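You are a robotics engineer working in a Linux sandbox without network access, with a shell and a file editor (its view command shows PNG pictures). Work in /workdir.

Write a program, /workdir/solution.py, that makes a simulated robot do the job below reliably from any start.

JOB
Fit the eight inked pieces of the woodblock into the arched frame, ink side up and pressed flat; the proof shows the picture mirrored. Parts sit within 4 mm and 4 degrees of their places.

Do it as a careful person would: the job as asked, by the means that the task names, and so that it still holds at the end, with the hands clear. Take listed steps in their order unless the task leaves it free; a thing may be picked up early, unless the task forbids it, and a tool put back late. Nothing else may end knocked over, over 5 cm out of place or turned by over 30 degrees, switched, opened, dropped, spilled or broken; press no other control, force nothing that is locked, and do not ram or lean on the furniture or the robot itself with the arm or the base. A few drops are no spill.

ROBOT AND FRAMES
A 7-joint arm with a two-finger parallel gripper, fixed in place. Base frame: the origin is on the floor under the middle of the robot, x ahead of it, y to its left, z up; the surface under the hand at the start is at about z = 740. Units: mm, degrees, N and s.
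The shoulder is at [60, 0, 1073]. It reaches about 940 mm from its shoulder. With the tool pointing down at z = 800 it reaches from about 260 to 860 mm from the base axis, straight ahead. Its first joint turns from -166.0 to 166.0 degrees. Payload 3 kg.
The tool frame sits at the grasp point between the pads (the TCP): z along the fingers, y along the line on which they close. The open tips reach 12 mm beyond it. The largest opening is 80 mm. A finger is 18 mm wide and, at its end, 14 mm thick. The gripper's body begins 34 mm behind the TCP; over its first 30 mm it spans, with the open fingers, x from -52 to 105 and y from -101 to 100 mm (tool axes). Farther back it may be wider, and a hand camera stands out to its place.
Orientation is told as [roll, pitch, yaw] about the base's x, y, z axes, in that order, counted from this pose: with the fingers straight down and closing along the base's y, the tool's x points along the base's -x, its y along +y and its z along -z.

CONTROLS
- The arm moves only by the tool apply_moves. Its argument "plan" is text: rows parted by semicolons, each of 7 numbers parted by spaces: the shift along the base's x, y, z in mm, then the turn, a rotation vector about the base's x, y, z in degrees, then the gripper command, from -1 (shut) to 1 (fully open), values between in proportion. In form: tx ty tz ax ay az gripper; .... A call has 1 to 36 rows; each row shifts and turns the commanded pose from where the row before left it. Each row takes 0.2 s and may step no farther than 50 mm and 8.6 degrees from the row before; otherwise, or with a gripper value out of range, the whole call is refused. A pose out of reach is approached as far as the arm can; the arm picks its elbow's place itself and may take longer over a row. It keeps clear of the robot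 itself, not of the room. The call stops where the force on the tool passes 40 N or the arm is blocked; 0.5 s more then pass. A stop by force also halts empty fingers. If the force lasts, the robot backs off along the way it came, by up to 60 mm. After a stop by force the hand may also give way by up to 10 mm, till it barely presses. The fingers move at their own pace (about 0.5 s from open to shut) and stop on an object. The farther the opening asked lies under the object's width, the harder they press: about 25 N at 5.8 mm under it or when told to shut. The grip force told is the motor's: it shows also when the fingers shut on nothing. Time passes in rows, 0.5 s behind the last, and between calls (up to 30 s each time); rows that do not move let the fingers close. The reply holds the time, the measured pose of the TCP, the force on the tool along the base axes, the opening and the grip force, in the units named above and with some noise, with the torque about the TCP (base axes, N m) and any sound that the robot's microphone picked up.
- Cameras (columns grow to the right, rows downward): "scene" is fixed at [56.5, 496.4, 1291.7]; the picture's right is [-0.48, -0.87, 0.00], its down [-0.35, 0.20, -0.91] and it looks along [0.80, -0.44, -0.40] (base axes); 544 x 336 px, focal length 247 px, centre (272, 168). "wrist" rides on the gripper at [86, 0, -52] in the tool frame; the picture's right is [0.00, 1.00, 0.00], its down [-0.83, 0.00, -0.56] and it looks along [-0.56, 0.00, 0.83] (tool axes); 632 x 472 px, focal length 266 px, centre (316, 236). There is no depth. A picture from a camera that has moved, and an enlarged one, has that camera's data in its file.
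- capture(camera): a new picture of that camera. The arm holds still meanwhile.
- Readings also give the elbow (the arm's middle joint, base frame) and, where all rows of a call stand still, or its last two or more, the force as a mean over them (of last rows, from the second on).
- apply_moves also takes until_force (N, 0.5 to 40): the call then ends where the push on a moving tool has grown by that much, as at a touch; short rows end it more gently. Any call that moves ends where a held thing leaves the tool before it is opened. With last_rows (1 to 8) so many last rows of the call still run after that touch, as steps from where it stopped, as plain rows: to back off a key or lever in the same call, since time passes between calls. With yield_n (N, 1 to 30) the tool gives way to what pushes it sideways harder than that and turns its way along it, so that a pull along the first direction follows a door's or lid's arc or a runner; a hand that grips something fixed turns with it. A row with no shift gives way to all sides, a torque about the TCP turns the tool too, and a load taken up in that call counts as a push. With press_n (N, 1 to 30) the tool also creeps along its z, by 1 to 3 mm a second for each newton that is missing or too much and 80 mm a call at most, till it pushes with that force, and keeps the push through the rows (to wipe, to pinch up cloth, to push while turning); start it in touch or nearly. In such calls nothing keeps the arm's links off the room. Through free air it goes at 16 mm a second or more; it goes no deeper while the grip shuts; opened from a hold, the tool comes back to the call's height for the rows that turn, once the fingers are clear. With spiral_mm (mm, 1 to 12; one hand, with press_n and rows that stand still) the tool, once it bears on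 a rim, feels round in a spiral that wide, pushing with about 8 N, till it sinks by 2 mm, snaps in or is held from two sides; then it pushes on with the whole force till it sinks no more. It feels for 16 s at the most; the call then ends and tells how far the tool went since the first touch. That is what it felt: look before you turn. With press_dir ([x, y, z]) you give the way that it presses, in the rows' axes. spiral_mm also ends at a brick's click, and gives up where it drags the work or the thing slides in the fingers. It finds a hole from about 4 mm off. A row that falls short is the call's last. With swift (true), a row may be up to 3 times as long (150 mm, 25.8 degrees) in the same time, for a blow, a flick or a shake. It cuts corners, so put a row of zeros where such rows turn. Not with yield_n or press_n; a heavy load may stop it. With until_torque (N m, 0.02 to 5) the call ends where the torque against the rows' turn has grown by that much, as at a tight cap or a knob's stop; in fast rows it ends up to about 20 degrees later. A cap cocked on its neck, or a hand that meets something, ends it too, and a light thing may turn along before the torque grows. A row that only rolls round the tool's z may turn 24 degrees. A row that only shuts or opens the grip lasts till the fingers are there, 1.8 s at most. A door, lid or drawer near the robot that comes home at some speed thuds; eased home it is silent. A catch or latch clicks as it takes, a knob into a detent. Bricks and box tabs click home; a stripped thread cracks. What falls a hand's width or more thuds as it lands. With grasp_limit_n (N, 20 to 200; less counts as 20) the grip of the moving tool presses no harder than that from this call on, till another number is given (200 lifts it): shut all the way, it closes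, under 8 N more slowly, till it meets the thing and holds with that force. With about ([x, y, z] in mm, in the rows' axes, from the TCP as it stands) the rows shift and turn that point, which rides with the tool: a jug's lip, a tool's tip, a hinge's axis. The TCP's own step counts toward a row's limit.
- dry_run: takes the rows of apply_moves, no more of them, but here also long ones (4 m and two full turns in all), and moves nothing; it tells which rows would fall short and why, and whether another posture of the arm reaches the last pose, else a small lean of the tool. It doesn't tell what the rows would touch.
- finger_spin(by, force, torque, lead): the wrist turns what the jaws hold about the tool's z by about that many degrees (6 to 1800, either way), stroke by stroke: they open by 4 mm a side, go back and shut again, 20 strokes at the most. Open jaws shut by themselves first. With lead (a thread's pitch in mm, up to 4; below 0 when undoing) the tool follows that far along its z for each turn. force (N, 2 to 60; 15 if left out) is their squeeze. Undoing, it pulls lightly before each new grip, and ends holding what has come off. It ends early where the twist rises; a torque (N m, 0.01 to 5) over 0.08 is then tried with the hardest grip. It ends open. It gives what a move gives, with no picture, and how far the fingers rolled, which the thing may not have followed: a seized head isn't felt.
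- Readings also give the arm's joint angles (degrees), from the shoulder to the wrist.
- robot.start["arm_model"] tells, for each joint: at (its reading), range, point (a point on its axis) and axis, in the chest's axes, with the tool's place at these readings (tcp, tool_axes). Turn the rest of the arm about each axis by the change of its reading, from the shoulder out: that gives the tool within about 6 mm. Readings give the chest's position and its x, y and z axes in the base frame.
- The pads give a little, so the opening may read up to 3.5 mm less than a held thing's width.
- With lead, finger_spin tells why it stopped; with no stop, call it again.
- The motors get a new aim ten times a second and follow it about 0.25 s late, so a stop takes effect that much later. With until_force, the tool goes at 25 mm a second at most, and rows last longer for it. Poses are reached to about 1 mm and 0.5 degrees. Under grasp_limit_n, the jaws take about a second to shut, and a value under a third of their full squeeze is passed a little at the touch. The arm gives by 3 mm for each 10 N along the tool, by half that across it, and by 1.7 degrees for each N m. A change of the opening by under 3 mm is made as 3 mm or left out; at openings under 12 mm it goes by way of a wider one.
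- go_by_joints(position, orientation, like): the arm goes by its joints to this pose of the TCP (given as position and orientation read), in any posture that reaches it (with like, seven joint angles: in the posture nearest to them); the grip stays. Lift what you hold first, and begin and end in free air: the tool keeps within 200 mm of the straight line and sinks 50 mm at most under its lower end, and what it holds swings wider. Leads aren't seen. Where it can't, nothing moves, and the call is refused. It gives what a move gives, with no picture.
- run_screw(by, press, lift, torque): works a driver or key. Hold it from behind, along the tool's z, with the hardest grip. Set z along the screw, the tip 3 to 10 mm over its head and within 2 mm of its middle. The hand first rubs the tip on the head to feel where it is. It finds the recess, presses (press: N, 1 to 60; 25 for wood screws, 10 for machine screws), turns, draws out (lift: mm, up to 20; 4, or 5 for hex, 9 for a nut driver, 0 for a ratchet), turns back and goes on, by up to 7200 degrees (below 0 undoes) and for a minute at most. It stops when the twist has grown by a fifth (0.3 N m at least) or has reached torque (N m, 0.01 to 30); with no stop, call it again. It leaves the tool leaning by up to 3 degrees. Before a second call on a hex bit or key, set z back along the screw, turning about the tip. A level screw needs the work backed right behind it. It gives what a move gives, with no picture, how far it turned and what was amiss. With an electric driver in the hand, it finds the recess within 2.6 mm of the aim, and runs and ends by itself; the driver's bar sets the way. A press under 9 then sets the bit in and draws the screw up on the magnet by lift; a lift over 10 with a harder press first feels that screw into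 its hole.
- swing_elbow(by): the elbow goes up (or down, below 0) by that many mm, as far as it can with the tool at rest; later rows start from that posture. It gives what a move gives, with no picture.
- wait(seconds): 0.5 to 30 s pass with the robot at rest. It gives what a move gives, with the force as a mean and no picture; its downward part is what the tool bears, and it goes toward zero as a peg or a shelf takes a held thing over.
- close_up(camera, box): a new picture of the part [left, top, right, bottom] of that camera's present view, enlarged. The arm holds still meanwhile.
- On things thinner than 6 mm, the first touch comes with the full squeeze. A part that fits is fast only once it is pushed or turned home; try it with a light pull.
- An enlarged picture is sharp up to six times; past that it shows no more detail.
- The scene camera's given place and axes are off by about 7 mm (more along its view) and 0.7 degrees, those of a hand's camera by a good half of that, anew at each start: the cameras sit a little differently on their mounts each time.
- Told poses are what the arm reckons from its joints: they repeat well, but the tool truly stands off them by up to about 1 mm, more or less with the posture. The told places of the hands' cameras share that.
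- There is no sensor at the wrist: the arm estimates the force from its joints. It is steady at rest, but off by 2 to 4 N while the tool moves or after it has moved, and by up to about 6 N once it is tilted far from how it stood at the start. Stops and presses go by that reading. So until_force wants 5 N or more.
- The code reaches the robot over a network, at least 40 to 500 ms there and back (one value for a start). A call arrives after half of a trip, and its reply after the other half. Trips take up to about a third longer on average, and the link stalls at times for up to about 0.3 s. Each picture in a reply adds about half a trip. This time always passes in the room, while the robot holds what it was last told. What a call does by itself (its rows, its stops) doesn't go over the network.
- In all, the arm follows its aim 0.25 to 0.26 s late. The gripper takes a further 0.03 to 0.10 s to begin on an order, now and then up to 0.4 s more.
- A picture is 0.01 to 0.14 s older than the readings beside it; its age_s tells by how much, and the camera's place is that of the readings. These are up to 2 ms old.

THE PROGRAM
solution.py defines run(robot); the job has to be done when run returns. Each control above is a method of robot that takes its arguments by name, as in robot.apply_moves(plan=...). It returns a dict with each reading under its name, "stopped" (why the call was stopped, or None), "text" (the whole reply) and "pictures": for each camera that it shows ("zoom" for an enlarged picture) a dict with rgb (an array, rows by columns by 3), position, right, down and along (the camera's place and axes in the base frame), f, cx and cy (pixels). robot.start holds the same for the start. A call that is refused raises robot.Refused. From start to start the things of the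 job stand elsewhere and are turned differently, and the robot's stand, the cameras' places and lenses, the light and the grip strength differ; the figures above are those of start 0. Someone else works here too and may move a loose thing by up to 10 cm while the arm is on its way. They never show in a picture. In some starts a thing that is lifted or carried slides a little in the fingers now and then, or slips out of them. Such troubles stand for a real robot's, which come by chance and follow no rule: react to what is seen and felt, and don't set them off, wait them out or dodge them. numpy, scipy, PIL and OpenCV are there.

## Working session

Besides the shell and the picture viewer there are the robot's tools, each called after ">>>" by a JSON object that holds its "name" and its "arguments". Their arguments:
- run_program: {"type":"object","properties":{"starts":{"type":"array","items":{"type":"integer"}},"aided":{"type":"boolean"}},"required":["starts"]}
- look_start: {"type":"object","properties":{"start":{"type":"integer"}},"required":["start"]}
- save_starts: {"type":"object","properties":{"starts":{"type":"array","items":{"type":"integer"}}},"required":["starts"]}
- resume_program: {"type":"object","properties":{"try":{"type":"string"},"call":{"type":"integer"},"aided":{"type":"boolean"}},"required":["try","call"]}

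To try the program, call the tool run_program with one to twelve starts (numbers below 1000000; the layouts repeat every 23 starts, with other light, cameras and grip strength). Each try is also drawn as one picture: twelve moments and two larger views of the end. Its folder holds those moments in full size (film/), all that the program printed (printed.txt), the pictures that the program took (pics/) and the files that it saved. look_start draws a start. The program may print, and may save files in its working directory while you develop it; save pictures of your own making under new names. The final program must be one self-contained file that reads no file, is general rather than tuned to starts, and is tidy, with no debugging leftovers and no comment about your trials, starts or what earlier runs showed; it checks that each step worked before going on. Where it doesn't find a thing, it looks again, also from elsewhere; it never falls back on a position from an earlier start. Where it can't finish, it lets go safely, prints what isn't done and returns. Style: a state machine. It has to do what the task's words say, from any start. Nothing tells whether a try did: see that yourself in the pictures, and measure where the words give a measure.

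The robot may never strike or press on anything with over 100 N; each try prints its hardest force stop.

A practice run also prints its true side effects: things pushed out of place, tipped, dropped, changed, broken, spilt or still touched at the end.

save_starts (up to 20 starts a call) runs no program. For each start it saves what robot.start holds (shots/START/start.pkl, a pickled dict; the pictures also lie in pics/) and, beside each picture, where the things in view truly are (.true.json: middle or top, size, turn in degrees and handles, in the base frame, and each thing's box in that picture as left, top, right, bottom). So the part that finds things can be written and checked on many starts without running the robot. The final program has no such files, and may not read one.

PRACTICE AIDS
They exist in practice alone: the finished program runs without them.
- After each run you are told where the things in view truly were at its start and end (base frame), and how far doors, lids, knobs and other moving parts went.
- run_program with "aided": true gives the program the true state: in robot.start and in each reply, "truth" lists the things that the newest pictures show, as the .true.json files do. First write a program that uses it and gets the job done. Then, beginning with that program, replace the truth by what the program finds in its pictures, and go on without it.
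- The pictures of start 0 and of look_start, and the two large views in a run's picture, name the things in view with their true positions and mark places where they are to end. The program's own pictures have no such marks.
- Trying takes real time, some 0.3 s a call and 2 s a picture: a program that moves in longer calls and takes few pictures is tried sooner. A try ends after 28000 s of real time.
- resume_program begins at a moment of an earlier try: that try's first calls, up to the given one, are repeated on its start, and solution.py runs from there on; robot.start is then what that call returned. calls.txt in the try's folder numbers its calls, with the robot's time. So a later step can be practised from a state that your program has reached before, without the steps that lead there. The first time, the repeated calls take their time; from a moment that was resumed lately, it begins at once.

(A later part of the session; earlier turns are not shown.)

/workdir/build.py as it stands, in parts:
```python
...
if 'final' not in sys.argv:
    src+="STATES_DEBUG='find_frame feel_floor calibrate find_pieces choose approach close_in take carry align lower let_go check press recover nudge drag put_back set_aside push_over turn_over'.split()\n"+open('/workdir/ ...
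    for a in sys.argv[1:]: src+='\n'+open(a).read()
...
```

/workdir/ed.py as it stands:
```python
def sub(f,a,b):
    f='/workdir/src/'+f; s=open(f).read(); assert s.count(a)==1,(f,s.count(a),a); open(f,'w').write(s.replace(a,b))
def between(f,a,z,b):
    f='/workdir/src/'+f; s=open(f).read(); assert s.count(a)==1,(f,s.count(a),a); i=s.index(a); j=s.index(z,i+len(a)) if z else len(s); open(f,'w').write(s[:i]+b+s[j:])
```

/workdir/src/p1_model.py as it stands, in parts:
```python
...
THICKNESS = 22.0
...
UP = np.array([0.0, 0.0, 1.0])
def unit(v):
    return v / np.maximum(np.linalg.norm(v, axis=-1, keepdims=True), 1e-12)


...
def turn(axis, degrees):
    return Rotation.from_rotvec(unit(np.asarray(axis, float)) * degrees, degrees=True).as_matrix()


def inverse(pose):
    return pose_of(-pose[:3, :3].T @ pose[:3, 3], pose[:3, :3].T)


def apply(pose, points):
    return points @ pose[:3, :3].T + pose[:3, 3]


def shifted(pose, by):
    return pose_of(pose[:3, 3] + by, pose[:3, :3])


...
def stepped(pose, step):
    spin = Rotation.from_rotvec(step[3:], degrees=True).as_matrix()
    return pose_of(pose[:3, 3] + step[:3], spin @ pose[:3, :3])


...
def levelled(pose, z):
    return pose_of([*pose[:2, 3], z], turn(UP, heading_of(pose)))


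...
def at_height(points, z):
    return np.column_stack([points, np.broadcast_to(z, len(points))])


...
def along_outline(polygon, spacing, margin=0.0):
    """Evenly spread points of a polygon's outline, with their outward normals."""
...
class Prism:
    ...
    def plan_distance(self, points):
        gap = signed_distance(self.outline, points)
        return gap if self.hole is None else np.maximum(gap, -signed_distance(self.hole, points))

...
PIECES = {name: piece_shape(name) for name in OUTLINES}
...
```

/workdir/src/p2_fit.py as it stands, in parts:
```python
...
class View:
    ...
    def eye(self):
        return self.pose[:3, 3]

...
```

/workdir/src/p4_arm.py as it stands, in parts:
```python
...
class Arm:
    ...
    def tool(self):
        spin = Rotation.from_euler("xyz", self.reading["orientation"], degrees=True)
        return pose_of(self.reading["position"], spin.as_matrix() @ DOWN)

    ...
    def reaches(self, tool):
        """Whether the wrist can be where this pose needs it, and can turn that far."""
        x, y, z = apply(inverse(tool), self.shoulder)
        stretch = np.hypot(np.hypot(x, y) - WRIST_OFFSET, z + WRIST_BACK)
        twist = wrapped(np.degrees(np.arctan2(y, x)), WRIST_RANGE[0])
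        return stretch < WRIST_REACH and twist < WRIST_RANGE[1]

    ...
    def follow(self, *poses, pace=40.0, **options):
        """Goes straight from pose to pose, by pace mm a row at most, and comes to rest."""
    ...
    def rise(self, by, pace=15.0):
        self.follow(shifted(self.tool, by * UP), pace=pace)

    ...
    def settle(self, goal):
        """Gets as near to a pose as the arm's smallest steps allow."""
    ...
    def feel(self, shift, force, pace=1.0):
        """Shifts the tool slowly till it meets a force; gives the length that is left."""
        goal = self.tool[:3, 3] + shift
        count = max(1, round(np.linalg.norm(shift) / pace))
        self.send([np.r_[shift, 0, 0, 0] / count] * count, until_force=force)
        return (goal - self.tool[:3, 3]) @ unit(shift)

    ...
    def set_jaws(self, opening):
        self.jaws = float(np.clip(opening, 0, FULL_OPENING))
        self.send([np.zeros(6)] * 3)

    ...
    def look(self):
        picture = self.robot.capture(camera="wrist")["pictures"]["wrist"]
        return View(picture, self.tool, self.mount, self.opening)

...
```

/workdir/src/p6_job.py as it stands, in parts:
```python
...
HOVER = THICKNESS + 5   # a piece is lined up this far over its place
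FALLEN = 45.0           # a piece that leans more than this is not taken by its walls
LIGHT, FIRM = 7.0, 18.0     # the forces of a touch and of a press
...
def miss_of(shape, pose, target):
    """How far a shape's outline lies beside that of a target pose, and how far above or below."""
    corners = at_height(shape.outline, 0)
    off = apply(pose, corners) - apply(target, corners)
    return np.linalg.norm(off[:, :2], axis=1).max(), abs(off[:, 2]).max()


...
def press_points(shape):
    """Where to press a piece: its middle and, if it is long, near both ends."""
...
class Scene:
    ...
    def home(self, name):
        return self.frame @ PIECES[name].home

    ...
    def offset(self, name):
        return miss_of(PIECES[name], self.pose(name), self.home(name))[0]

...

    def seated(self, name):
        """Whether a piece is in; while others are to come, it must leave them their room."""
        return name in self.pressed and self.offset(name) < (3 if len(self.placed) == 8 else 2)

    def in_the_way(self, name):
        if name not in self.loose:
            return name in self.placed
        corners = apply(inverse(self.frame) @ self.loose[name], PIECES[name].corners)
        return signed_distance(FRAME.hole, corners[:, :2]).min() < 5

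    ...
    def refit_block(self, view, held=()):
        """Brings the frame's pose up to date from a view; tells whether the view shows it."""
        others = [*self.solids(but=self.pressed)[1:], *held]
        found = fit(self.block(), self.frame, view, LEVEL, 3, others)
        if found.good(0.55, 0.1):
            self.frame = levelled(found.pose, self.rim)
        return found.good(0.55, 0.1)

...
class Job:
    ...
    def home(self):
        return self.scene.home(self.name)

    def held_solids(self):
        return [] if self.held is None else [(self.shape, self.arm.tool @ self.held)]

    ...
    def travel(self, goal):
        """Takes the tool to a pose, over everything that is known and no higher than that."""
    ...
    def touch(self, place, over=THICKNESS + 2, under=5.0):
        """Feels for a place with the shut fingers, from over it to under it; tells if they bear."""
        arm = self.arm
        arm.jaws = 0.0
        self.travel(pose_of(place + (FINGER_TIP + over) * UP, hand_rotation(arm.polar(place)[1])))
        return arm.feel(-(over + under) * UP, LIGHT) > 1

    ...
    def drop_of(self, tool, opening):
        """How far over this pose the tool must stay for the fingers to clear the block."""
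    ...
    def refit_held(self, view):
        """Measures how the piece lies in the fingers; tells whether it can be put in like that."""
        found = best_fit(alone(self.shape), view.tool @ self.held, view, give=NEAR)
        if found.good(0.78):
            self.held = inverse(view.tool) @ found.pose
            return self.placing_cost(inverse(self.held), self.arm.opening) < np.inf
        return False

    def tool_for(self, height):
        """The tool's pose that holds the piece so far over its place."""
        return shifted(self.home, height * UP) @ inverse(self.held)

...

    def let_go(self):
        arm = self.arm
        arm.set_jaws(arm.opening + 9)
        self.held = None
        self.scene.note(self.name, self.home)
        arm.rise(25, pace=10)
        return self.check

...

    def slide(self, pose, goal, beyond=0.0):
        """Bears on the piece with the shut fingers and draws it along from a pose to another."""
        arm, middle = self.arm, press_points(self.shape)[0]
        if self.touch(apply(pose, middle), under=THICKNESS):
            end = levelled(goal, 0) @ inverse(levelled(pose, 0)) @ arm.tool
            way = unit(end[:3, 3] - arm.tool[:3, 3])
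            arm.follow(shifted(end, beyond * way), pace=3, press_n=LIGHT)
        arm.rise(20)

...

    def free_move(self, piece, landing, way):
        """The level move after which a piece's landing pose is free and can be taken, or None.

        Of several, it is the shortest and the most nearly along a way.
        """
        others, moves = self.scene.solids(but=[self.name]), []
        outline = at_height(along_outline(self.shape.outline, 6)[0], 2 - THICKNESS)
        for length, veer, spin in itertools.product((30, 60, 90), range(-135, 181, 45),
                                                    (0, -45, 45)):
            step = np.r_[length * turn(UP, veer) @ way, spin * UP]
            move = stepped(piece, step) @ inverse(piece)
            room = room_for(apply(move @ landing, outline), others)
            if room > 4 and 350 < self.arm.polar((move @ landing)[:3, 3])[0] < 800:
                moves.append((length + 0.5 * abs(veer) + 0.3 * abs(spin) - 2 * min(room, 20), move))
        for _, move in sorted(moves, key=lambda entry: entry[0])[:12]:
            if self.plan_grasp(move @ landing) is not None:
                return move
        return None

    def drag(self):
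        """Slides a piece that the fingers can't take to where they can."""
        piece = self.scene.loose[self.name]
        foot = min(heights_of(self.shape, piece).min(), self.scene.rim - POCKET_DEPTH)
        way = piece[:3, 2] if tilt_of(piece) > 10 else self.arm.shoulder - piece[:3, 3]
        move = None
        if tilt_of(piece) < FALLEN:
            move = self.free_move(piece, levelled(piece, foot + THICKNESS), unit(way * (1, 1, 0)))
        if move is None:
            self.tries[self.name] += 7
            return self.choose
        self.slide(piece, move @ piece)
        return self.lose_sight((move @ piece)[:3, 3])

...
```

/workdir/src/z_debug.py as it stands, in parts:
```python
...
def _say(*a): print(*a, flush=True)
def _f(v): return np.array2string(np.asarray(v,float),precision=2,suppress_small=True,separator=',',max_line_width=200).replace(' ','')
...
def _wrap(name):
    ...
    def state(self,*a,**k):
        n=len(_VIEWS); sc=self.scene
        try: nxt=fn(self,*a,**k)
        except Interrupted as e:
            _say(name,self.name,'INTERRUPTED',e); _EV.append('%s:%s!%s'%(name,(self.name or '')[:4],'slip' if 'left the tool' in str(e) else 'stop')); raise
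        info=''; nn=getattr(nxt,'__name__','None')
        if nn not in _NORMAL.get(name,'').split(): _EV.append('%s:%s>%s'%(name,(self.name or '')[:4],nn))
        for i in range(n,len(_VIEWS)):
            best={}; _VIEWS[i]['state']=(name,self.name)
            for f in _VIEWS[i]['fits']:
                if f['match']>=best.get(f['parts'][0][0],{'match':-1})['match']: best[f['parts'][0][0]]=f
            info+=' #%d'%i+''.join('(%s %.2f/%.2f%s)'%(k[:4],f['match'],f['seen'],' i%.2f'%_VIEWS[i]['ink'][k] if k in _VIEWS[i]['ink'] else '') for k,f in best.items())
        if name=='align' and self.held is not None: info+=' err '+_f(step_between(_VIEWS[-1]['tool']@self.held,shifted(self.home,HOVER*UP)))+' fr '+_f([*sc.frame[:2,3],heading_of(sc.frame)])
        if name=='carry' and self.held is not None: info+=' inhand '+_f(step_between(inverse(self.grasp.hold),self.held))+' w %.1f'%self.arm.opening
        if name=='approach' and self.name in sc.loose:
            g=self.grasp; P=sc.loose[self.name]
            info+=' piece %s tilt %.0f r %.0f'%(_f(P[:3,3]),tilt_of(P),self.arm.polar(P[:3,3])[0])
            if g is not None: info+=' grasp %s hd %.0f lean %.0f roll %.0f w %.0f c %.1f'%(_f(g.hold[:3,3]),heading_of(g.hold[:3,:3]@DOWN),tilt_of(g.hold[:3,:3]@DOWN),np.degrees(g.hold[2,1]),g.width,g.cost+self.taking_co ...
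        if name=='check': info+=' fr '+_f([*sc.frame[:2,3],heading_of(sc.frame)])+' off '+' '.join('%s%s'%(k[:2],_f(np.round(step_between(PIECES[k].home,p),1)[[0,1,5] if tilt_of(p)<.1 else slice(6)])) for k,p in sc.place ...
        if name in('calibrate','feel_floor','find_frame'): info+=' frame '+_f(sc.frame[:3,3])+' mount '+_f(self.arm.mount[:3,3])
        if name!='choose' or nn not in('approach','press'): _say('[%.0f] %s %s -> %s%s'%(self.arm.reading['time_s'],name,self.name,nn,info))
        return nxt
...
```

```bash
cd /workdir && python - <<'EOF'
from ed import *
f='p6_job.py'
between(f,'    def seated(','    def in_the_way','''    def gap(self, name, pose, others):
        """How far a piece in a pose lies from other (name, pose) pieces, in plan; 1.5 at most."""
        outline = apply(pose, at_height(along_outline(PIECES[name].outline, 3)[0], 0))
        return min([1.5] + [PIECES[other].plan_distance(apply(inverse(at), outline)[:, :2]).min()
                            for other, at in others if other != name])

    def seated(self, name):
        """Whether a piece is in, and leaves room for those that are to come."""
        to_come = [(other, self.home(other)) for other in PIECES if other not in self.placed]
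        return (name in self.pressed and self.offset(name) < 3.3
                and self.gap(name, self.pose(name), to_come) > -0.6)

    def entry(self, name):
        """The shift from a piece's place at which it best passes those that are in."""
        others = [(other, self.pose(other)) for other in self.placed]

        def merit(shift):
            return self.gap(name, shifted(self.home(name), shift), others) - 0.15 * np.hypot(*shift[:2])

        return max(np.mgrid[-1.5:2:0.5, -1.5:2:0.5, :1].reshape(3, -1).T, key=merit)

''')
between(f,'    def tool_for(','    def let_go','''    def tool_for(self, shift):
        """The tool's pose that holds the piece this far from its place."""
        return shifted(self.home, shift) @ inverse(self.held)

    def carry(self):
        if not self.refit_held(self.arm.look()):
            return self.put_back
        self.travel(self.tool_for((HOVER + 10) * UP))
        self.looks = 0
        return self.align

    def align(self):
        """Measures piece and block in one picture, and brings the piece over its gap."""
        view = self.arm.look()
        self.looks += 1
        if not self.refit_held(view) or self.looks > 8:
            return self.put_back
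        if not self.scene.refit_block(view, self.held_solids()):
            return self.find_frame
        shift = self.scene.entry(self.name) + HOVER * UP
        beside, above = miss_of(self.shape, view.tool @ self.held, shifted(self.home, shift))
        if above < 2 and beside < 0.4 + 0.2 * self.looks:
            return self.lower
        self.arm.settle(self.tool_for(shift))
        return self.align

    def lower(self):
        """Lets the piece in among the others, then toward its place while the fingers have room."""
        arm, start = self.arm, self.arm.tool
        drop = self.drop_of(self.tool_for(0), arm.opening + RELEASE)
        for goal in (shifted(start, (ENTERED - HOVER) * UP), self.tool_for(drop * UP)):
            if all(arm.feel((goal - arm.tool)[:3, 3], force) > 2.5 for force in (LIGHT, 2 * LIGHT)):
                self.jams += 1
                self.looks = 0
                arm.rise(start[2, 3] - arm.tool[2, 3], pace=8)
                return self.align if self.jams < 3 else self.put_back
        return self.let_go

''')
sub(f,'arm.set_jaws(arm.opening + 9)','arm.set_jaws(arm.opening + RELEASE)')
sub(f,'''FALLEN = 45.0 ''','''ENTERED = THICKNESS - 6     # from here down, its neighbours' walls guide it
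RELEASE = 9.0           # the jaws open by this much to let it go
FALLEN = 45.0 ''')
between(f,'    def slide(','    def free_move','''    def slide(self, pose, goal, point, beyond=0.0):
        """Bears on a point of the piece and draws it along from a pose to another."""
        arm = self.arm
        if self.touch(apply(pose, point), under=THICKNESS):
            end = levelled(goal, 0) @ inverse(levelled(pose, 0)) @ arm.tool
            way = unit(end[:3, 3] - arm.tool[:3, 3])
            arm.follow(shifted(end, beyond * way), pace=3, press_n=LIGHT)
        arm.rise(20)

    def nudge(self):
        """Slides a piece that lies a little beside its place up against its neighbours."""
        pose, points = self.scene.pose(self.name), press_points(self.shape)
        worst = np.linalg.norm(apply(pose - self.home, points), axis=1).argmax()
        self.slide(pose, self.home, points[worst], beyond=2.0)
        return self.check

''')
sub(f,'self.slide(piece, move @ piece)','self.slide(piece, move @ piece, press_points(self.shape)[0])')
sub('z_debug.py',"shifted(self.home,HOVER*UP)))","shifted(self.home,HOVER*UP)))+' entry '+_f(sc.entry(self.name)[:2])")
EOF
cat > test_drop.py <<'EOF'
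# practice only: let some pieces fall on purpose, to exercise the recovery
def _main(job):
    rng=np.random.default_rng(int(abs(job.arm.mount[:3,3]).sum()*1000+job.arm.tool[0,3]*7+np.asarray(job.arm.robot.start['pictures']['wrist']['rgb']).sum())%2**31)
    todo=set(rng.choice(list(PIECES),3,replace=False)); carry=job.carry
    def dropper():
        if job.name not in todo: return carry()
        todo.discard(job.name); arm=job.arm
        goal=job.tool_for((HOVER+10)*UP); goal[:2,3]+=rng.normal(0,25,2)
        a=rng.uniform(.55,1); goal[:2,3]=a*goal[:2,3]+(1-a)*arm.tool[:2,3]; goal[2,3]+=rng.uniform(0,25)
        lean=rng.choice([0,25,45]); d=turn(UP,rng.uniform(0,360))[:,0]
        job.travel(goal); 
        g2=shifted(stepped(goal,np.r_[0,0,0,d*lean]),UP*lean*1.2)
        if arm.reaches(g2): arm.follow(g2)
        _say('DROP',job.name,_f(arm.tool[:3,3]),lean); _EV.append('DROP:'+job.name[:4])
        arm.set_jaws(80); arm.follow(goal@np.eye(4) if False else shifted(arm.tool,30*UP))
        return job.recover
    dropper.__name__='carry'
    job.carry=dropper
    job.run()
EOF
python build.py test_drop.py
cat > ev.py <<'EOF'
from dev import *
# python ev.py RUN: events and the last true state of each try
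for run in sorted(glob.glob('runs/%s_start*'%sys.argv[1]),key=lambda s:int(s.split('start')[1])):
    t=open(run+'/trace.txt').read().strip().split('\n')
    print(run[5:],t[-2][:60],'|',t[-1][7:int(sys.argv[2]) if len(sys.argv)>2 else 700])
EOF
```

```text
1700 lines
```

>>> {"name": "run_program", "arguments": {"starts": [24,25,26,28,29,31,33,36], "aided": true}}

```text
start 24: the program ran to its end; ended at 1222 s after 650 calls; force stops 0; side effects: none; picture: runs/013_start24/film.png
truly, at the start (base frame, mm): arched block frame middle [618.0, -100.0, 762.0], turned -90.0 degrees; street piece middle [503.0, 149.0, 761.0], turned 39.0 degrees; gabled house piece middle [634.0, 291.0, 760.0], turned -53.0 degrees; stepped house piece middle [498.0, -416.0, 759.0], turned 68.0 degrees; low house piece middle [644.0, 76.0, 763.0], turned -40.0 degrees; tree piece middle [480.0, -294.0, 751.0], turned 172.0 degrees; sun piece middle [552.0, -500.0, 758.0], turned -5.0 degrees; day sky piece middle [788.0, 133.0, 763.0], turned 44.0 degrees; evening sky piece middle [686.0, -301.0, 763.0], turned 16.0 degrees
truly, at the end (base frame, mm): arched block frame middle [618.0, -100.0, 762.0], turned -90.0 degrees; street piece middle [563.0, -99.0, 772.0], turned -89.0 degrees; gabled house piece middle [606.0, -23.0, 772.0], turned -90.0 degrees; stepped house piece middle [609.0, -70.0, 772.0], turned -90.0 degrees; low house piece middle [599.0, -119.0, 772.0], turned -90.0 degrees; tree piece middle [508.0, -217.0, 770.0], turned 97.0 degrees; sun piece middle [645.0, -119.0, 772.0], turned -90.0 degrees; day sky piece middle [658.0, -59.0, 772.0], turned -90.0 degrees; evening sky piece middle [660.0, -158.0, 772.0], turned -90.0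 degrees; inking board middle [675.0, -100.0, 746.0], turned -90.0 degrees; yellow t-shirt middle [998.0, -230.0, 762.0], its own corners (two of the hem, then the upper outer ends) [[1049.0, -207.0, 743.0], [994.0, -236.0, 742.0], [966.0, -168.0, 741.0], [1042.0, -345.0, 741.0]], the middle of its top edge [953.0, -265.0, 742.0], 22% lying open; woodcut proof middle [982.0, 152.0, 860.0], turned -92.0 degrees
seated 7 pics 249 real 1207 DROP:tree recover:tree>put_back put_back:tree>find_pieces take:tree>set_aside set_aside:tree>push_over push_over:tree>find_pieces take:tree>set_aside set_aside:tree>push_over push_over:tree>find_pieces take:tree>set_aside set_aside:tree>push_over push_over:tree>find_pieces choose:gabl>nudge nudge:gabl>check

start 25: the program ran to its end; ended at 4925 s after 2686 calls; force stops 2, the hardest at 46 N; side effects: none; picture: runs/013_start25/film.png
truly, at the start (base frame, mm): arched block frame middle [568.0, 50.0, 762.0], turned -90.0 degrees; street piece middle [452.0, 305.0, 761.0], turned 126.0 degrees; gabled house piece middle [553.0, 458.0, 757.0], turned -66.0 degrees; stepped house piece middle [726.0, -255.0, 763.0], turned -141.0 degrees; low house piece middle [730.0, 18.0, 763.0], turned -135.0 degrees; tree piece middle [425.0, 15.0, 751.0], turned -18.0 degrees; sun piece middle [459.0, -291.0, 760.0], turned -173.0 degrees; day sky piece middle [657.0, 276.0, 763.0], turned -53.0 degrees; evening sky piece middle [699.0, -75.0, 763.0], turned -91.0 degrees; inking board middle [625.0, 50.0, 746.0], turned -90.0 degrees
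truly, at the end (base frame, mm): arched block frame middle [569.0, 50.0, 762.0], turned -90.0 degrees; street piece middle [512.0, 50.0, 772.0], turned -90.0 degrees; gabled house piece middle [557.0, 126.0, 772.0], turned -90.0 degrees; stepped house piece middle [558.0, 79.0, 772.0], turned -90.0 degrees; low house piece middle [549.0, 30.0, 772.0], turned -90.0 degrees; tree piece middle [605.0, -3.0, 772.0], turned -9.0 degrees; sun piece middle [498.0, -257.0, 763.0], turned 13.0 degrees; day sky piece middle [608.0, 91.0, 772.0], turned -90.0 degrees; evening sky piece middle [703.0, -74.0, 763.0], turned -91.0 degrees; inking board middle [626.0, 50.0, 746.0], turned -90.0 degrees; yellow t-shirt middle [948.0, -80.0, 762.0], its own corners (two of the hem, then the upper outer ends) [[999.0, -57.0, 743.0], [944.0, -86.0, 742.0], [916.0, -18.0, 741.0], [992.0, -195.0, 741.0]], the middle of its top edge [903.0, -115.0, 742.0], 22% lying open; woodcut proof middle [959.0, 250.0, 860.0], turned -93.0 degrees
seated 5 pics 1178 real 4814 DROP:tree recover:tree>put_back put_back:tree>find_pieces DROP:low  recover:low >put_back put_back:low >find_pieces choose:step>nudge nudge:step>check lower:low >align press:day >check choose:day >nudge nudge:day >check align:even!stop recover:even>put_back

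start 26: the program ran to its end; ended at 842 s after 424 calls; force stops 0; side effects: none; picture: runs/013_start26/film.png
truly, at the start (base frame, mm): arched block frame middle [621.0, 55.0, 762.0], turned -90.0 degrees; street piece middle [497.0, 347.0, 760.0], turned 43.0 degrees; gabled house piece middle [644.0, 391.0, 763.0], turned -172.0 degrees; stepped house piece middle [754.0, -252.0, 763.0], turned 171.0 degrees; low house piece middle [781.0, 153.0, 763.0], turned -21.0 degrees; tree piece middle [491.0, -186.0, 758.0], turned -71.0 degrees; sun piece middle [740.0, -354.0, 751.0], turned -59.0 degrees; day sky piece middle [774.0, 303.0, 763.0], turned 149.0 degrees; evening sky piece middle [827.0, -55.0, 763.0], turned -140.0 degrees; inking board middle [678.0, 55.0, 746.0], turned -90.0 degrees
truly, at the end (base frame, mm): arched block frame middle [621.0, 55.0, 762.0], turned -90.0 degrees; street piece middle [564.0, 56.0, 772.0], turned -90.0 degrees; gabled house piece middle [608.0, 132.0, 772.0], turned -90.0 degrees; stepped house piece middle [611.0, 85.0, 772.0], turned -91.0 degrees; low house piece middle [601.0, 35.0, 772.0], turned -90.0 degrees; tree piece middle [612.0, -18.0, 772.0], turned -91.0 degrees; sun piece middle [646.0, 35.0, 772.0], turned -91.0 degrees; day sky piece middle [661.0, 95.0, 772.0], turned -90.0 degrees; evening sky piece middle [661.0, -5.0, 772.0], turned -90.0 degrees; inking board middle [678.0, 55.0, 746.0], turned -90.0 degrees; yellow t-shirt middle [998.0, -80.0, 762.0], its own corners (two of the hem, then the upper outer ends) [[1049.0, -57.0, 743.0], [994.0, -86.0, 742.0], [966.0, -18.0, 741.0], [1042.0, -195.0, 741.0]], the middle of its top edge [953.0, -115.0, 742.0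], 22% lying open; woodcut proof middle [1035.0, 223.0, 860.0], turned -96.0 degrees
seated 8 pics 146 real 839 DROP:stre recover:stre>put_back put_back:stre>find_pieces DROP:tree recover:tree>put_back put_back:tree>find_pieces take:tree>set_aside set_aside:tree>push_over push_over:tree>find_pieces DROP:step recover:step>put_back put_back:step>find_pieces press:step>check choose:step>nudge

start 28: the program ran to its end; ended at 1585 s after 721 calls; force stops 0; side effects: none; picture: runs/013_start28/film.png
truly, at the start (base frame, mm): arched block frame middle [627.0, -48.0, 762.0], turned -90.0 degrees; street piece middle [498.0, 205.0, 753.0], turned 88.0 degrees; gabled house piece middle [663.0, 356.0, 758.0], turned 27.0 degrees; stepped house piece middle [784.0, -333.0, 763.0], turned 148.0 degrees; low house piece middle [800.0, 21.0, 763.0], turned -85.0 degrees; tree piece middle [464.0, -233.0, 751.0], turned -160.0 degrees; sun piece middle [584.0, -413.0, 763.0], turned 143.0 degrees; day sky piece middle [780.0, 188.0, 763.0], turned 180.0 degrees; evening sky piece middle [821.0, -119.0, 763.0], turned 140.0 degrees; inking board middle [684.0, -48.0, 746.0], turned -90.0 degrees
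truly, at the end (base frame, mm): arched block frame middle [629.0, -47.0, 762.0], turned -88.0 degrees; street piece middle [495.0, 206.0, 751.0], turned 89.0 degrees; gabled house piece middle [614.0, 29.0, 772.0], turned -89.0 degrees; stepped house piece middle [617.0, -18.0, 772.0], turned -89.0 degrees; low house piece middle [609.0, -67.0, 772.0], turned -89.0 degrees; tree piece middle [621.0, -120.0, 772.0], turned -88.0 degrees; sun piece middle [655.0, -66.0, 772.0], turned -88.0 degrees; day sky piece middle [666.0, -5.0, 772.0], turned -88.0 degrees; evening sky piece middle [884.0, -142.0, 751.0], turned -103.0 degrees; inking board middle [684.0, -48.0, 746.0], turned -90.0 degrees; yellow t-shirt middle [998.0, -180.0, 762.0], its own corners (two of the hem, then the upper outer ends) [[1049.0, -157.0, 743.0], [994.0, -186.0, 742.0], [966.0, -118.0, 741.0], [1042.0, -295.0, 741.0]], the middle of its top edge [953.0, -215.0, 742.0], 22% lying open; woodcut proof middle [1005.0, 179.0, 860.0], turned -77.0 degrees
seated 6 pics 313 real 1562 take:stre>find_pieces take:stre>set_aside set_aside:stre>push_over push_over:stre>find_pieces approach:stre>find_pieces take:stre>set_aside set_aside:stre!slip recover:stre>find_pieces approach:stre>find_pieces take:stre>set_aside set_aside:stre!slip recover:stre>find_pieces approach:stre>find_pieces approach:stre>find_pieces

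start 29: the program ran to its end; ended at 4438 s after 2007 calls; force stops 3, the hardest at 63 N; side effects: none; picture: runs/013_start29/film.png
truly, at the start (base frame, mm): arched block frame middle [560.0, 105.0, 762.0], turned -91.0 degrees; street piece middle [493.0, 360.0, 763.0], turned 87.0 degrees; gabled house piece middle [612.0, 431.0, 763.0], turned 0.0 degrees; stepped house piece middle [619.0, -194.0, 763.0], turned -174.0 degrees; low house piece middle [713.0, 145.0, 763.0], turned 84.0 degrees; tree piece middle [449.0, -99.0, 760.0], turned -170.0 degrees; sun piece middle [545.0, -171.0, 763.0], turned 172.0 degrees; day sky piece middle [687.0, 353.0, 763.0], turned 81.0 degrees; evening sky piece middle [705.0, 16.0, 763.0], turned 81.0 degrees
truly, at the end (base frame, mm): arched block frame middle [571.0, 105.0, 762.0], turned -88.0 degrees; street piece middle [516.0, 104.0, 772.0], turned -87.0 degrees; gabled house piece middle [562.0, 256.0, 763.0], turned 54.0 degrees; stepped house piece middle [561.0, 135.0, 772.0], turned -88.0 degrees; low house piece middle [554.0, 86.0, 772.0], turned -88.0 degrees; tree piece middle [424.0, -116.0, 751.0], turned 25.0 degrees; sun piece middle [598.0, 87.0, 772.0], turned -88.0 degrees; day sky piece middle [609.0, 147.0, 772.0], turned -88.0 degrees; evening sky piece middle [614.0, 48.0, 772.0], turned -88.0 degrees; inking board middle [619.0, 104.0, 746.0], turned -91.0 degrees; yellow t-shirt middle [948.0, -30.0, 762.0], its own corners (two of the hem, then the upper outer ends) [[999.0, -7.0, 743.0], [944.0, -36.0, 742.0], [916.0, 32.0, 741.0], [992.0, -145.0, 741.0]], the middle of its top edge [903.0, -65.0, 742.0], 22% lying open; woodcut proof middle [983.0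, 277.0, 860.0], turned -87.0 degrees
seated 0 pics 675 real 4354 DROP:gabl recover:gabl>put_back put_back:gabl>find_pieces take:gabl>set_aside set_aside:gabl>push_over push_over:gabl>find_pieces take:gabl>set_aside set_aside:gabl>push_over push_over:gabl>find_pieces take:gabl>set_aside set_aside:gabl>push_over push_over:gabl>find_pieces take:gabl>set_aside set_aside:gabl>push_over

start 31: the program ran to its end; ended at 634 s after 353 calls; force stops 0; side effects: none; picture: runs/013_start31/film.png
truly, at the start (base frame, mm): arched block frame middle [568.0, 100.0, 762.0], turned -90.0 degrees; street piece middle [443.0, 350.0, 758.0], turned 76.0 degrees; gabled house piece middle [568.0, 466.0, 763.0], turned -49.0 degrees; stepped house piece middle [622.0, -217.0, 763.0], turned -43.0 degrees; low house piece middle [588.0, 274.0, 763.0], turned -112.0 degrees; tree piece middle [492.0, -78.0, 763.0], turned -87.0 degrees; sun piece middle [721.0, -162.0, 763.0], turned -40.0 degrees; day sky piece middle [691.0, 350.0, 763.0], turned 82.0 degrees; evening sky piece middle [766.0, 158.0, 763.0], turned -165.0 degrees
truly, at the end (base frame, mm): arched block frame middle [568.0, 100.0, 762.0], turned -90.0 degrees; street piece middle [511.0, 100.0, 772.0], turned -90.0 degrees; gabled house piece middle [556.0, 176.0, 772.0], turned -91.0 degrees; stepped house piece middle [557.0, 128.0, 772.0], turned -90.0 degrees; low house piece middle [548.0, 79.0, 772.0], turned -90.0 degrees; tree piece middle [559.0, 26.0, 772.0], turned -90.0 degrees; sun piece middle [593.0, 80.0, 772.0], turned -89.0 degrees; day sky piece middle [608.0, 140.0, 772.0], turned -90.0 degrees; evening sky piece middle [609.0, 39.0, 772.0], turned -90.0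 degrees; inking board middle [625.0, 100.0, 746.0], turned -90.0 degrees; woodcut proof middle [962.0, 274.0, 860.0], turned -87.0 degrees; yellow t-shirt middle [948.0, -30.0, 762.0], its own corners (two of the hem, then the upper outer ends) [[999.0, -7.0, 743.0], [944.0, -36.0, 742.0], [916.0, 32.0, 741.0], [992.0, -145.0, 741.0]], the middle of its top edge [903.0, -65.0, 742.0], 22% lying open
seated 8 pics 103 real 632 DROP:stre recover:stre>put_back put_back:stre>find_pieces DROP:low  recover:low >put_back put_back:low >find_pieces choose:step>nudge nudge:step>check DROP:day  recover:day >put_back put_back:day >find_pieces choose:gabl>nudge nudge:gabl>check press:day >check

start 33: the program ran to its end; ended at 642 s after 332 calls; force stops 0; side effects: none; picture: runs/013_start33/film.png
truly, at the start (base frame, mm): arched block frame middle [619.0, 36.0, 762.0], turned -90.0 degrees; street piece middle [526.0, 334.0, 763.0], turned 8.0 degrees; gabled house piece middle [652.0, 431.0, 759.0], turned -80.0 degrees; stepped house piece middle [699.0, -321.0, 763.0], turned 74.0 degrees; low house piece middle [792.0, 167.0, 763.0], turned 91.0 degrees; tree piece middle [460.0, -88.0, 751.0], turned 73.0 degrees; sun piece middle [471.0, -237.0, 751.0], turned 128.0 degrees; day sky piece middle [743.0, 286.0, 763.0], turned 82.0 degrees; evening sky piece middle [798.0, 76.0, 763.0], turned -180.0 degrees
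truly, at the end (base frame, mm): arched block frame middle [620.0, 36.0, 762.0], turned -90.0 degrees; street piece middle [486.0, 84.0, 751.0], turned -91.0 degrees; gabled house piece middle [608.0, 113.0, 772.0], turned -90.0 degrees; stepped house piece middle [609.0, 67.0, 772.0], turned -90.0 degrees; low house piece middle [652.0, 4.0, 772.0], turned -56.0 degrees; tree piece middle [605.0, -35.0, 772.0], turned -86.0 degrees; sun piece middle [471.0, -237.0, 751.0], turned 128.0 degrees; day sky piece middle [744.0, 286.0, 763.0], turned 82.0 degrees; evening sky piece middle [798.0, 76.0, 763.0], turned -180.0 degrees; inking board middle [677.0, 36.0, 746.0], turned -90.0 degrees; yellow t-shirt middle [998.0, -80.0, 762.0], its own corners (two of the hem, then the upper outer ends) [[1049.0, -57.0, 743.0], [994.0, -86.0, 742.0], [966.0, -18.0, 741.0], [1042.0, -195.0, 741.0]], the middle of its top edge [953.0, -115.0, 742.0], 22% lying open; woodcut proof middle [975.0, 318.0, 860.0], turned -88.0 degrees
seated 3 pics 151 real 706 DROP:stre recover:stre>put_back put_back:stre>find_pieces take:stre>set_aside set_aside:stre>push_over push_over:stre>find_pieces approach:stre>drag drag:stre>choose close_in:step>approach approach:step>find_pieces carry:step!slip recover:step>find_pieces carry:step!slip recover:step>find_pieces

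start 36: the program ran to its end; ended at 1215 s after 577 calls; force stops 0; side effects: none; picture: runs/013_start36/film.png
truly, at the start (base frame, mm): arched block frame middle [568.0, -100.0, 762.0], turned -90.0 degrees; street piece middle [497.0, 155.0, 763.0], turned 88.0 degrees; gabled house piece middle [584.0, 292.0, 760.0], turned 161.0 degrees; stepped house piece middle [773.0, -338.0, 763.0], turned -140.0 degrees; low house piece middle [583.0, 95.0, 763.0], turned -78.0 degrees; tree piece middle [421.0, -120.0, 751.0], turned 8.0 degrees; sun piece middle [507.0, -486.0, 761.0], turned -161.0 degrees; day sky piece middle [691.0, 150.0, 763.0], turned 82.0 degrees; evening sky piece middle [728.0, -73.0, 763.0], turned -37.0 degrees; inking board middle [625.0, -100.0, 746.0], turned -90.0 degrees
truly, at the end (base frame, mm): arched block frame middle [568.0, -100.0, 762.0], turned -90.0 degrees; street piece middle [512.0, -101.0, 772.0], turned -90.0 degrees; gabled house piece middle [557.0, -24.0, 772.0], turned -90.0 degrees; stepped house piece middle [559.0, -70.0, 772.0], turned -90.0 degrees; low house piece middle [549.0, -120.0, 772.0], turned -90.0 degrees; tree piece middle [560.0, -173.0, 772.0], turned -90.0 degrees; sun piece middle [594.0, -120.0, 772.0], turned -90.0 degrees; day sky piece middle [693.0, -34.0, 763.0], turned -81.0 degrees; evening sky piece middle [609.0, -161.0, 772.0], turned -90.0 degrees; inking board middle [625.0, -100.0, 746.0], turned -90.0 degrees; yellow t-shirt middle [948.0, -230.0, 762.0], its own corners (two of the hem, then the upper outer ends) [[999.0, -207.0, 743.0], [944.0, -236.0, 742.0], [916.0, -168.0, 741.0], [992.0, -345.0, 741.0]], the middle of its top edge [903.0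, -265.0, 742.0], 22% lying open; woodcut proof middle [963.0, 79.0, 860.0], turned -104.0 degrees
seated 7 pics 224 real 1163 press:gabl>check press:step>check choose:step>nudge nudge:step>check DROP:day  recover:day >put_back put_back:day >find_pieces take:even>find_pieces take:even>find_pieces take:even>find_pieces DROP:even recover:even>put_back put_back:even>find_pieces press:tree>check
```

```bash
cd /workdir && python ev.py 013 1500 | sed 's/find_pieces/fp/g'; sed 's/the force on the tool changed by as much as was ask//' runs/013_start28/trace.txt | cut -c1-230 | sed -n 5,60p
```

```text
013_start24 Not seated: tree | DROP:tree recover:tree>put_back put_back:tree>fp take:tree>set_aside set_aside:tree>push_over push_over:tree>fp take:tree>set_aside set_aside:tree>push_over push_over:tree>fp take:tree>set_aside set_aside:tree>push_over push_over:tree>fp choose:gabl>nudge nudge:gabl>check close_in:tree>approach close_in:tree>approach take:tree>set_aside set_aside:tree>push_over push_over:tree>fp press:step>check choose:step>nudge nudge:step>check DROP:low  recover:low >put_back put_back:low >fp press:step>check press:step>check approach:step>drag drag:step>fp DROP:day  recover:day >put_back put_back:day >fp press:day >check choose:day >nudge nudge:day >check choose:day >nudge nudge:day >check choose:day >nudge nudge:day >check choose:day >nudge nudge:day >check choose:day >nudge nudge:day >check choose:even>nudge nudge:even>check
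013_start25 Not seated: tree, evening sky, sun | DROP:tree recover:tree>put_back put_back:tree>fp DROP:low  recover:low >put_back put_back:low >fp choose:step>nudge nudge:step>check lower:low >align press:day >check choose:day >nudge nudge:day >check align:even!stop recover:even>put_back put_back:even>fp align:even!stop recover:even>put_back put_back:even>fp align:even>put_back put_back:even>fp align:even>put_back put_back:even>fp align:even>put_back put_back:even>fp lower:even>align lower:even>align lower:even>put_back put_back:even>fp lower:even>align lower:even>align lower:even>put_back put_back:even>fp lower:even>align lower:even>align lower:even>put_back put_back:even>fp DROP:sun recover:sun>put_back put_back:sun>fp take:sun>set_aside set_aside:sun>push_over push_over:sun>fp take:sun>set_aside set_aside:sun>push_over push_over:sun>fp take:sun>set_aside set_aside:sun>push_over push_over:sun>fp close_in:sun>approach take:sun>fp take:sun>set_aside set_aside:sun>push_over push_over:sun>fp take:sun>set_aside set_aside:sun>push_over push_over:sun>fp take:sun>set_aside set_aside:sun>push_over push_over:sun>fp lower:even>align lower:even>align lower:even>put_back put_back:even>fp lower:even>align lower:even>align lower:even>put_back put_back:even>fp lower:even>align lower:even>align lower:even>put_back put_back:even>fp lower:even>alig
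013_start26 All eight pieces are seated. | DROP:stre recover:stre>put_back put_back:stre>fp DROP:tree recover:tree>put_back put_back:tree>fp take:tree>set_aside set_aside:tree>push_over push_over:tree>fp DROP:step recover:step>put_back put_back:step>fp press:step>check choose:step>nudge nudge:step>check choose:step>nudge nudge:step>check choose:low >nudge nudge:low >check press:day >check choose:day >nudge nudge:day >check
013_start28 Not seated: street, evening sky | take:stre>fp take:stre>set_aside set_aside:stre>push_over push_over:stre>fp approach:stre>fp take:stre>set_aside set_aside:stre!slip recover:stre>fp approach:stre>fp take:stre>set_aside set_aside:stre!slip recover:stre>fp approach:stre>fp approach:stre>fp press:gabl>check choose:gabl>nudge nudge:gabl>check choose:gabl>nudge nudge:gabl>check choose:gabl>nudge nudge:gabl>check DROP:low  recover:low >put_back put_back:low >fp choose:tree>nudge nudge:tree>check choose:tree>nudge nudge:tree>check choose:step>nudge nudge:step>check choose:gabl>nudge nudge:gabl>check choose:gabl>nudge nudge:gabl>check DROP:even recover:even>put_back put_back:even>fp approach:even>fp take:even>set_aside set_aside:even>push_over push_over:even>fp take:even>set_aside set_aside:even>push_over push_over:even>fp take:even>set_aside set_aside:even>push_over push_over:even>fp take:even>set_aside set_aside:even>push_over push_over:even>fp take:even>set_aside set_aside:even>push_over push_over:even>fp take:even>set_aside set_aside:even>push_over push_over:even>fp approach:stre>drag drag:stre>choose approach:even>drag drag:even>choose take:stre>fp approach:stre>drag drag:stre>choose approach:even>drag drag:even>choose
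013_start29 Not seated: street, gabled house, tree, stepped house, low h | DROP:gabl recover:gabl>put_back put_back:gabl>fp take:gabl>set_aside set_aside:gabl>push_over push_over:gabl>fp take:gabl>set_aside set_aside:gabl>push_over push_over:gabl>fp take:gabl>set_aside set_aside:gabl>push_over push_over:gabl>fp take:gabl>set_aside set_aside:gabl>push_over push_over:gabl>fp take:gabl>set_aside set_aside:gabl>push_over push_over:gabl>fp take:gabl>set_aside set_aside:gabl>push_over push_over:gabl>fp take:gabl>set_aside set_aside:gabl>push_over push_over:gabl>fp DROP:tree recover:tree>put_back put_back:tree>fp take:tree>set_aside set_aside:tree>push_over push_over:tree>fp take:tree>set_aside set_aside:tree>push_over push_over:tree>fp take:tree>set_aside set_aside:tree>push_over push_over:tree>fp take:tree>set_aside set_aside:tree>push_over push_over:tree>fp take:tree>set_aside set_aside:tree>push_over push_over:tree>fp take:tree>set_aside set_aside:tree>push_over push_over:tree>fp take:tree>set_aside set_aside:tree>push_over push_over:tree>fp choose:low >nudge nudge:low >check press:day >check choose:day >nudge nudge:day >check DROP:sun recover:sun>put_back put_back:sun>fp take:sun>set_aside set_aside:sun>push_over push_over:sun>fp take:gabl>set_aside set_aside:gabl>push_over push_over:gabl>fp take:gabl>set_aside set_aside:gabl>push_over push_over:gabl>fp choose:even>nu
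013_start31 All eight pieces are seated. | DROP:stre recover:stre>put_back put_back:stre>fp DROP:low  recover:low >put_back put_back:low >fp choose:step>nudge nudge:step>check DROP:day  recover:day >put_back put_back:day >fp choose:gabl>nudge nudge:gabl>check press:day >check choose:day >nudge nudge:day >check
013_start33 Not seated: street, low house, day sky, evening sky, sun | DROP:stre recover:stre>put_back put_back:stre>fp take:stre>set_aside set_aside:stre>push_over push_over:stre>fp approach:stre>drag drag:stre>choose close_in:step>approach approach:step>fp carry:step!slip recover:step>fp carry:step!slip recover:step>fp press:step>check choose:step>nudge nudge:step>check DROP:low  recover:low >put_back put_back:low >fp check:low >find_frame find_frame:low >check check:low >find_frame find_frame:low >check check:low >find_frame find_frame:low >check check:low >find_frame find_frame:low >check check:low >find_frame find_frame:low >check check:low >find_frame find_frame:low >check check:low >find_frame find_frame:low >check check:low >find_frame find_frame:low >None
013_start36 Not seated: day sky | press:gabl>check press:step>check choose:step>nudge nudge:step>check DROP:day  recover:day >put_back put_back:day >fp take:even>fp take:even>fp take:even>fp DROP:even recover:even>put_back put_back:even>fp press:tree>check press:tree>check approach:tree>choose approach:tree>choose approach:tree>choose DROP:sun recover:sun>put_back put_back:sun>fp take:sun>set_aside set_aside:sun>push_over push_over:sun>fp
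[63] find_pieces None -> choose #5 #6(stre 0.79/0.69) #7(gabl 0.97/0.85) #8(tree 0.98/1.00) #9(step 0.50/0.53) #10(step 0.34/0.62) #11(low  0.96/0.99) #12(even 0.97/0.99) #13(sun 0.96/0.99) #14 #15(step 0.99/0.71) #16 #17(day  0.9
[69] approach street -> approach #18(stre 1.00/0.67) piece [537.01,-72.47,754.29] tilt 86 r 482 grasp [0.07,-15.02,-11.] hd 0 lean 90 roll 57 w 22 c inf
[80] approach street -> close_in #19(stre 0.97/0.70) piece [536.79,-74.01,755.76] tilt 84 r 482 grasp [-0.04,13.8,-11.] hd -180 lean 86 roll 57 w 22 c 0.0
[82] close_in street -> take #20(stre 0.96/0.63)
     mv 9 [-0.4,-0.28,-17.99] {'until_force': 8} -> [549.9, -73.5, 773.6] F [1.1, -0.3, 0.3] w 35.0 stopped in row 9: e 
[87] take street -> find_pieces
[110] find_pieces street -> choose #21 #22(stre 0.93/0.73) #23(gabl 1.00/0.85) #24(tree 0.95/1.00) #25(low  0.87/0.99) #26(even 0.97/0.98) #27(sun 0.97/0.98) #28 #29(step 0.98/0.70) #30 #31(day  0.93/0.80)
[114] approach street -> close_in #32(stre 0.90/0.73) piece [510.19,200.42,762.9] tilt 84 r 493 grasp [0.82,-15.24,-11.] hd -177 lean 82 roll -57 w 22 c 0.0
[118] close_in street -> take #33(stre 0.95/0.83)
     mv 9 [-0.75,0.12,-17.98] {'until_force': 8} -> [498.7, 200.8, 776.5] F [1.1, -0.7, 0.4] w 36.5  
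[124] take street -> set_aside
     mv 14 [0.,0.,-28.53] {'until_force': 6} -> [528.8, 199.4, 788.5] F [1.0, -0.7, -0.1] w 20.9 stopped in row 6: e 
[129] set_aside street -> push_over
[134] push_over street -> find_pieces
[152] find_pieces street -> choose #34 #35(stre 0.05/0.67) #36 #37(gabl 0.97/0.99) #38(tree 0.96/1.00) #39(day  0.94/0.94) #40(even 0.98/0.93) #41 #42(stre 0.80/0.92) #43(step 0.99/0.72) #44(low  0.85/0.85) #45(sun 0.99/0.99)
[166] approach street -> approach #46(stre 0.99/0.66) piece [537.59,-46.,749.95] tilt 88 r 480 grasp [0.69,-15.2,-11.] hd 3 lean 83 roll 57 w 22 c inf
[177] approach street -> approach #47(stre 0.84/0.66) piece [559.87,-61.55,759.25] tilt 90 r 504 grasp [-0.08,13.79,-11.] hd -180 lean 88 roll 57 w 22 c inf
[188] approach street -> approach #48(stre 0.99/0.68) piece [537.2,-64.43,751.31] tilt 87 r 481 grasp [0.53,-15.16,-11.] hd 2 lean 90 roll 57 w 22 c inf
[199] approach street -> find_pieces #49(stre 0.77/0.56)
[228] find_pieces street -> choose #50 #51(gabl 1.00/0.86) #52(tree 0.95/1.00) #53(low  0.87/0.99) #54(even 0.97/0.98) #55(sun 0.97/0.98) #56 #57(stre 0.81/0.60) #58(step 0.97/0.72) #59 #60(day  0.94/0.81)
[234] approach street -> approach #61(stre 1.00/0.77) piece [537.62,-62.84,751.44] tilt 87 r 482 grasp [0.83,14.06,-11.] hd 177 lean 79 roll 56 w 22 c 0.0
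[246] approach street -> approach #62(stre 0.93/0.62) piece [563.74,-62.14,749.47] tilt 79 r 507 grasp [0.83,14.06,-11.] hd 177 lean 79 roll 56 w 22 c 0.0
[256] approach street -> approach #63(stre 1.00/0.67) piece [535.37,-62.43,740.39] tilt 85 r 479 grasp [0.83,14.06,-11.] hd 177 lean 79 roll 56 w 22 c 0.2
[267] approach street -> close_in #64(stre 0.92/0.82) piece [530.03,-61.87,754.32] tilt 87 r 474 grasp [0.83,14.06,-11.] hd 177 lean 79 roll 56 w 22 c 0.0
[272] close_in street -> take #65(stre 0.96/0.75)
     mv 9 [2.32,1.03,-17.82] {'until_force': 8} -> [541.7, -62.3, 771.1] F [0.3, -1.3, 1.0] w 37.7 stopped in row 9: e 
[278] take street -> set_aside
     mv 4 [-30.,0.43,-15.16] {} -> [514.0, -61.9, 823.6] F [1.1, -0.4, 0.0] w 0.0 stopped in row 3: the held thing left the tool; the commanded pose is  
set_aside street INTERRUPTED stopped in row 3: the held thing left the tool; the commanded pose is now the measured one
A move ended early: stopped in row 3: the held thing left the tool; the commanded pose is now the measured one
[284] recover street -> find_pieces
[309] find_pieces street -> choose #66 #67(gabl 0.98/0.86) #68(tree 1.00/0.99) #69(low  0.89/0.99) #70(even 0.96/0.54) #71(sun 0.97/0.96) #72 #73(stre 0.88/0.21) #74(step 0.97/0.71) #75(even 0.94/1.00) #76 #77(day  0.94/0.81)
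[315] approach street -> approach #78(stre 0.95/0.64) piece [559.92,-66.72,754.55] tilt 84 r 504 grasp [-0.45,13.52,-11.] hd -178 lean 76 roll 56 w 22 c 0.2
[322] approach street -> find_pieces #79(stre 0.59/0.80)
[350] find_pieces street -> choose #80 #81(gabl 1.00/0.85) #82(tree 0.98/1.00) #83(low  0.90/0.99) #84(even 0.97/0.98) #85(sun 0.96/0.98) #86 #87(stre 0.80/0.76) #88(step 0.99/0.72) #89 #90(day  0.93/0.81)
[355] approach street -> approach #91(stre 0.99/0.45) piece [559.16,-63.17,757.9] tilt 85 r 503 grasp [0.73,-15.21,-11.] hd 3 lean 76 roll 56 w 22 c inf
[362] approach street -> close_in #92(stre 0.98/0.74) piece [559.03,-62.1,759.46] tilt 84 r 503 grasp [0.31,13.92,-11.] hd 179 lean 85 roll 57 w 22 c 0.0
[364] close_in street -> take #93(stre 0.95/0.63)
     mv 9 [0.38,0.01,-18.] {'until_force': 8} -> [546.4, -61.9, 772.4] F [0.3, -1.6, 3.0] w 35.8  
[370] take street -> set_aside
     mv 4 [-21.58,20.84,-12.33] {} -> [525.8, -41.9, 808.4] F [1.3, -0.3, -0.1] w 0.0 stopped in row 3: the held thing left the tool; the commanded pose is  
set_aside street INTERRUPTED stopped in row 3: the held thing left the tool; the commanded pose is now the measured one
A move ended early: stopped in row 3: the held thing left the tool; the commanded pose is now the measured one
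[375] recover street -> find_pieces
[401] find_pieces street -> choose #94 #95(gabl 0.97/0.92) #96(tree 0.97/1.00) #97(low  0.92/0.99) #98(even 0.96/0.65) #99(sun 0.95/0.96) #100 #101(stre 0.87/0.57) #102(step 0.98/0.73) #103 #104(day  0.93/0.82)
[407] approach street -> find_pieces #105(stre 1.00/0.57)
[440] find_pieces street -> choose #106 #107 #108(gabl 0.99/0.85) #109(tree 0.99/1.00) #110(low  0.96/0.99) #111(even 0.97/0.99) #112(sun 0.98/0.96) #113 #114(stre 0.90/0.56) #115(step 0.98/0.70) #116 #117(day  0.95/0.81)
[446] approach street -> find_pieces #118(stre 1.00/0.57)
[478] find_pieces street -> choose #119 #120(gabl 1.00/0.85) #121(tree 0.99/1.00) #122(low  0.96/0.99) #123(even 0.97/0.98) #124(sun 0.97/0.96) #125 #126(stre 0.86/0.61) #127(step 0.98/0.73) #128 #129(day  0.93/0.80)
[483] approach gabled house -> close_in #130(gabl 0.98/0.99) piece [666.66,354.61,768.68] tilt 13 r 703 grasp [-0.25,0.,3.] hd 90 lean 0 roll 0 w 47 c -2.8
[486] close_in gabled house -> take #131(gabl 0.98/0.99)
     mv 9 [0.04,-3.94,-17.57] {'until_force': 8} -> [665.8, 355.7, 771.0] F [0.2, -0.4, 0.9] w 59.8  
[492] take gabled house -> carry
[497] carry gabled house -> align #132(gabl 0.95/0.73) inhand [0.63,0.03,-0.58,0.01,-0.22,0.01] w 46.3
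[500] align gabled house -> align #133(gabl 0.99/0.74)(fram 0.95/0.29) err [-3.26,2.14,-9.99,-0.02,-0.35,1.6] entry [0.,0.] fr [626.5,-45.88,-87.96]
[500] align gabled house -> lower #134(gabl 0.98/0.74)(fram 0.77/0.27) err [0.34,-0.1,0.52,-0.19,0.01,0.43] entry [0.,0.] fr [627.18,-45.66,-87.74]
```

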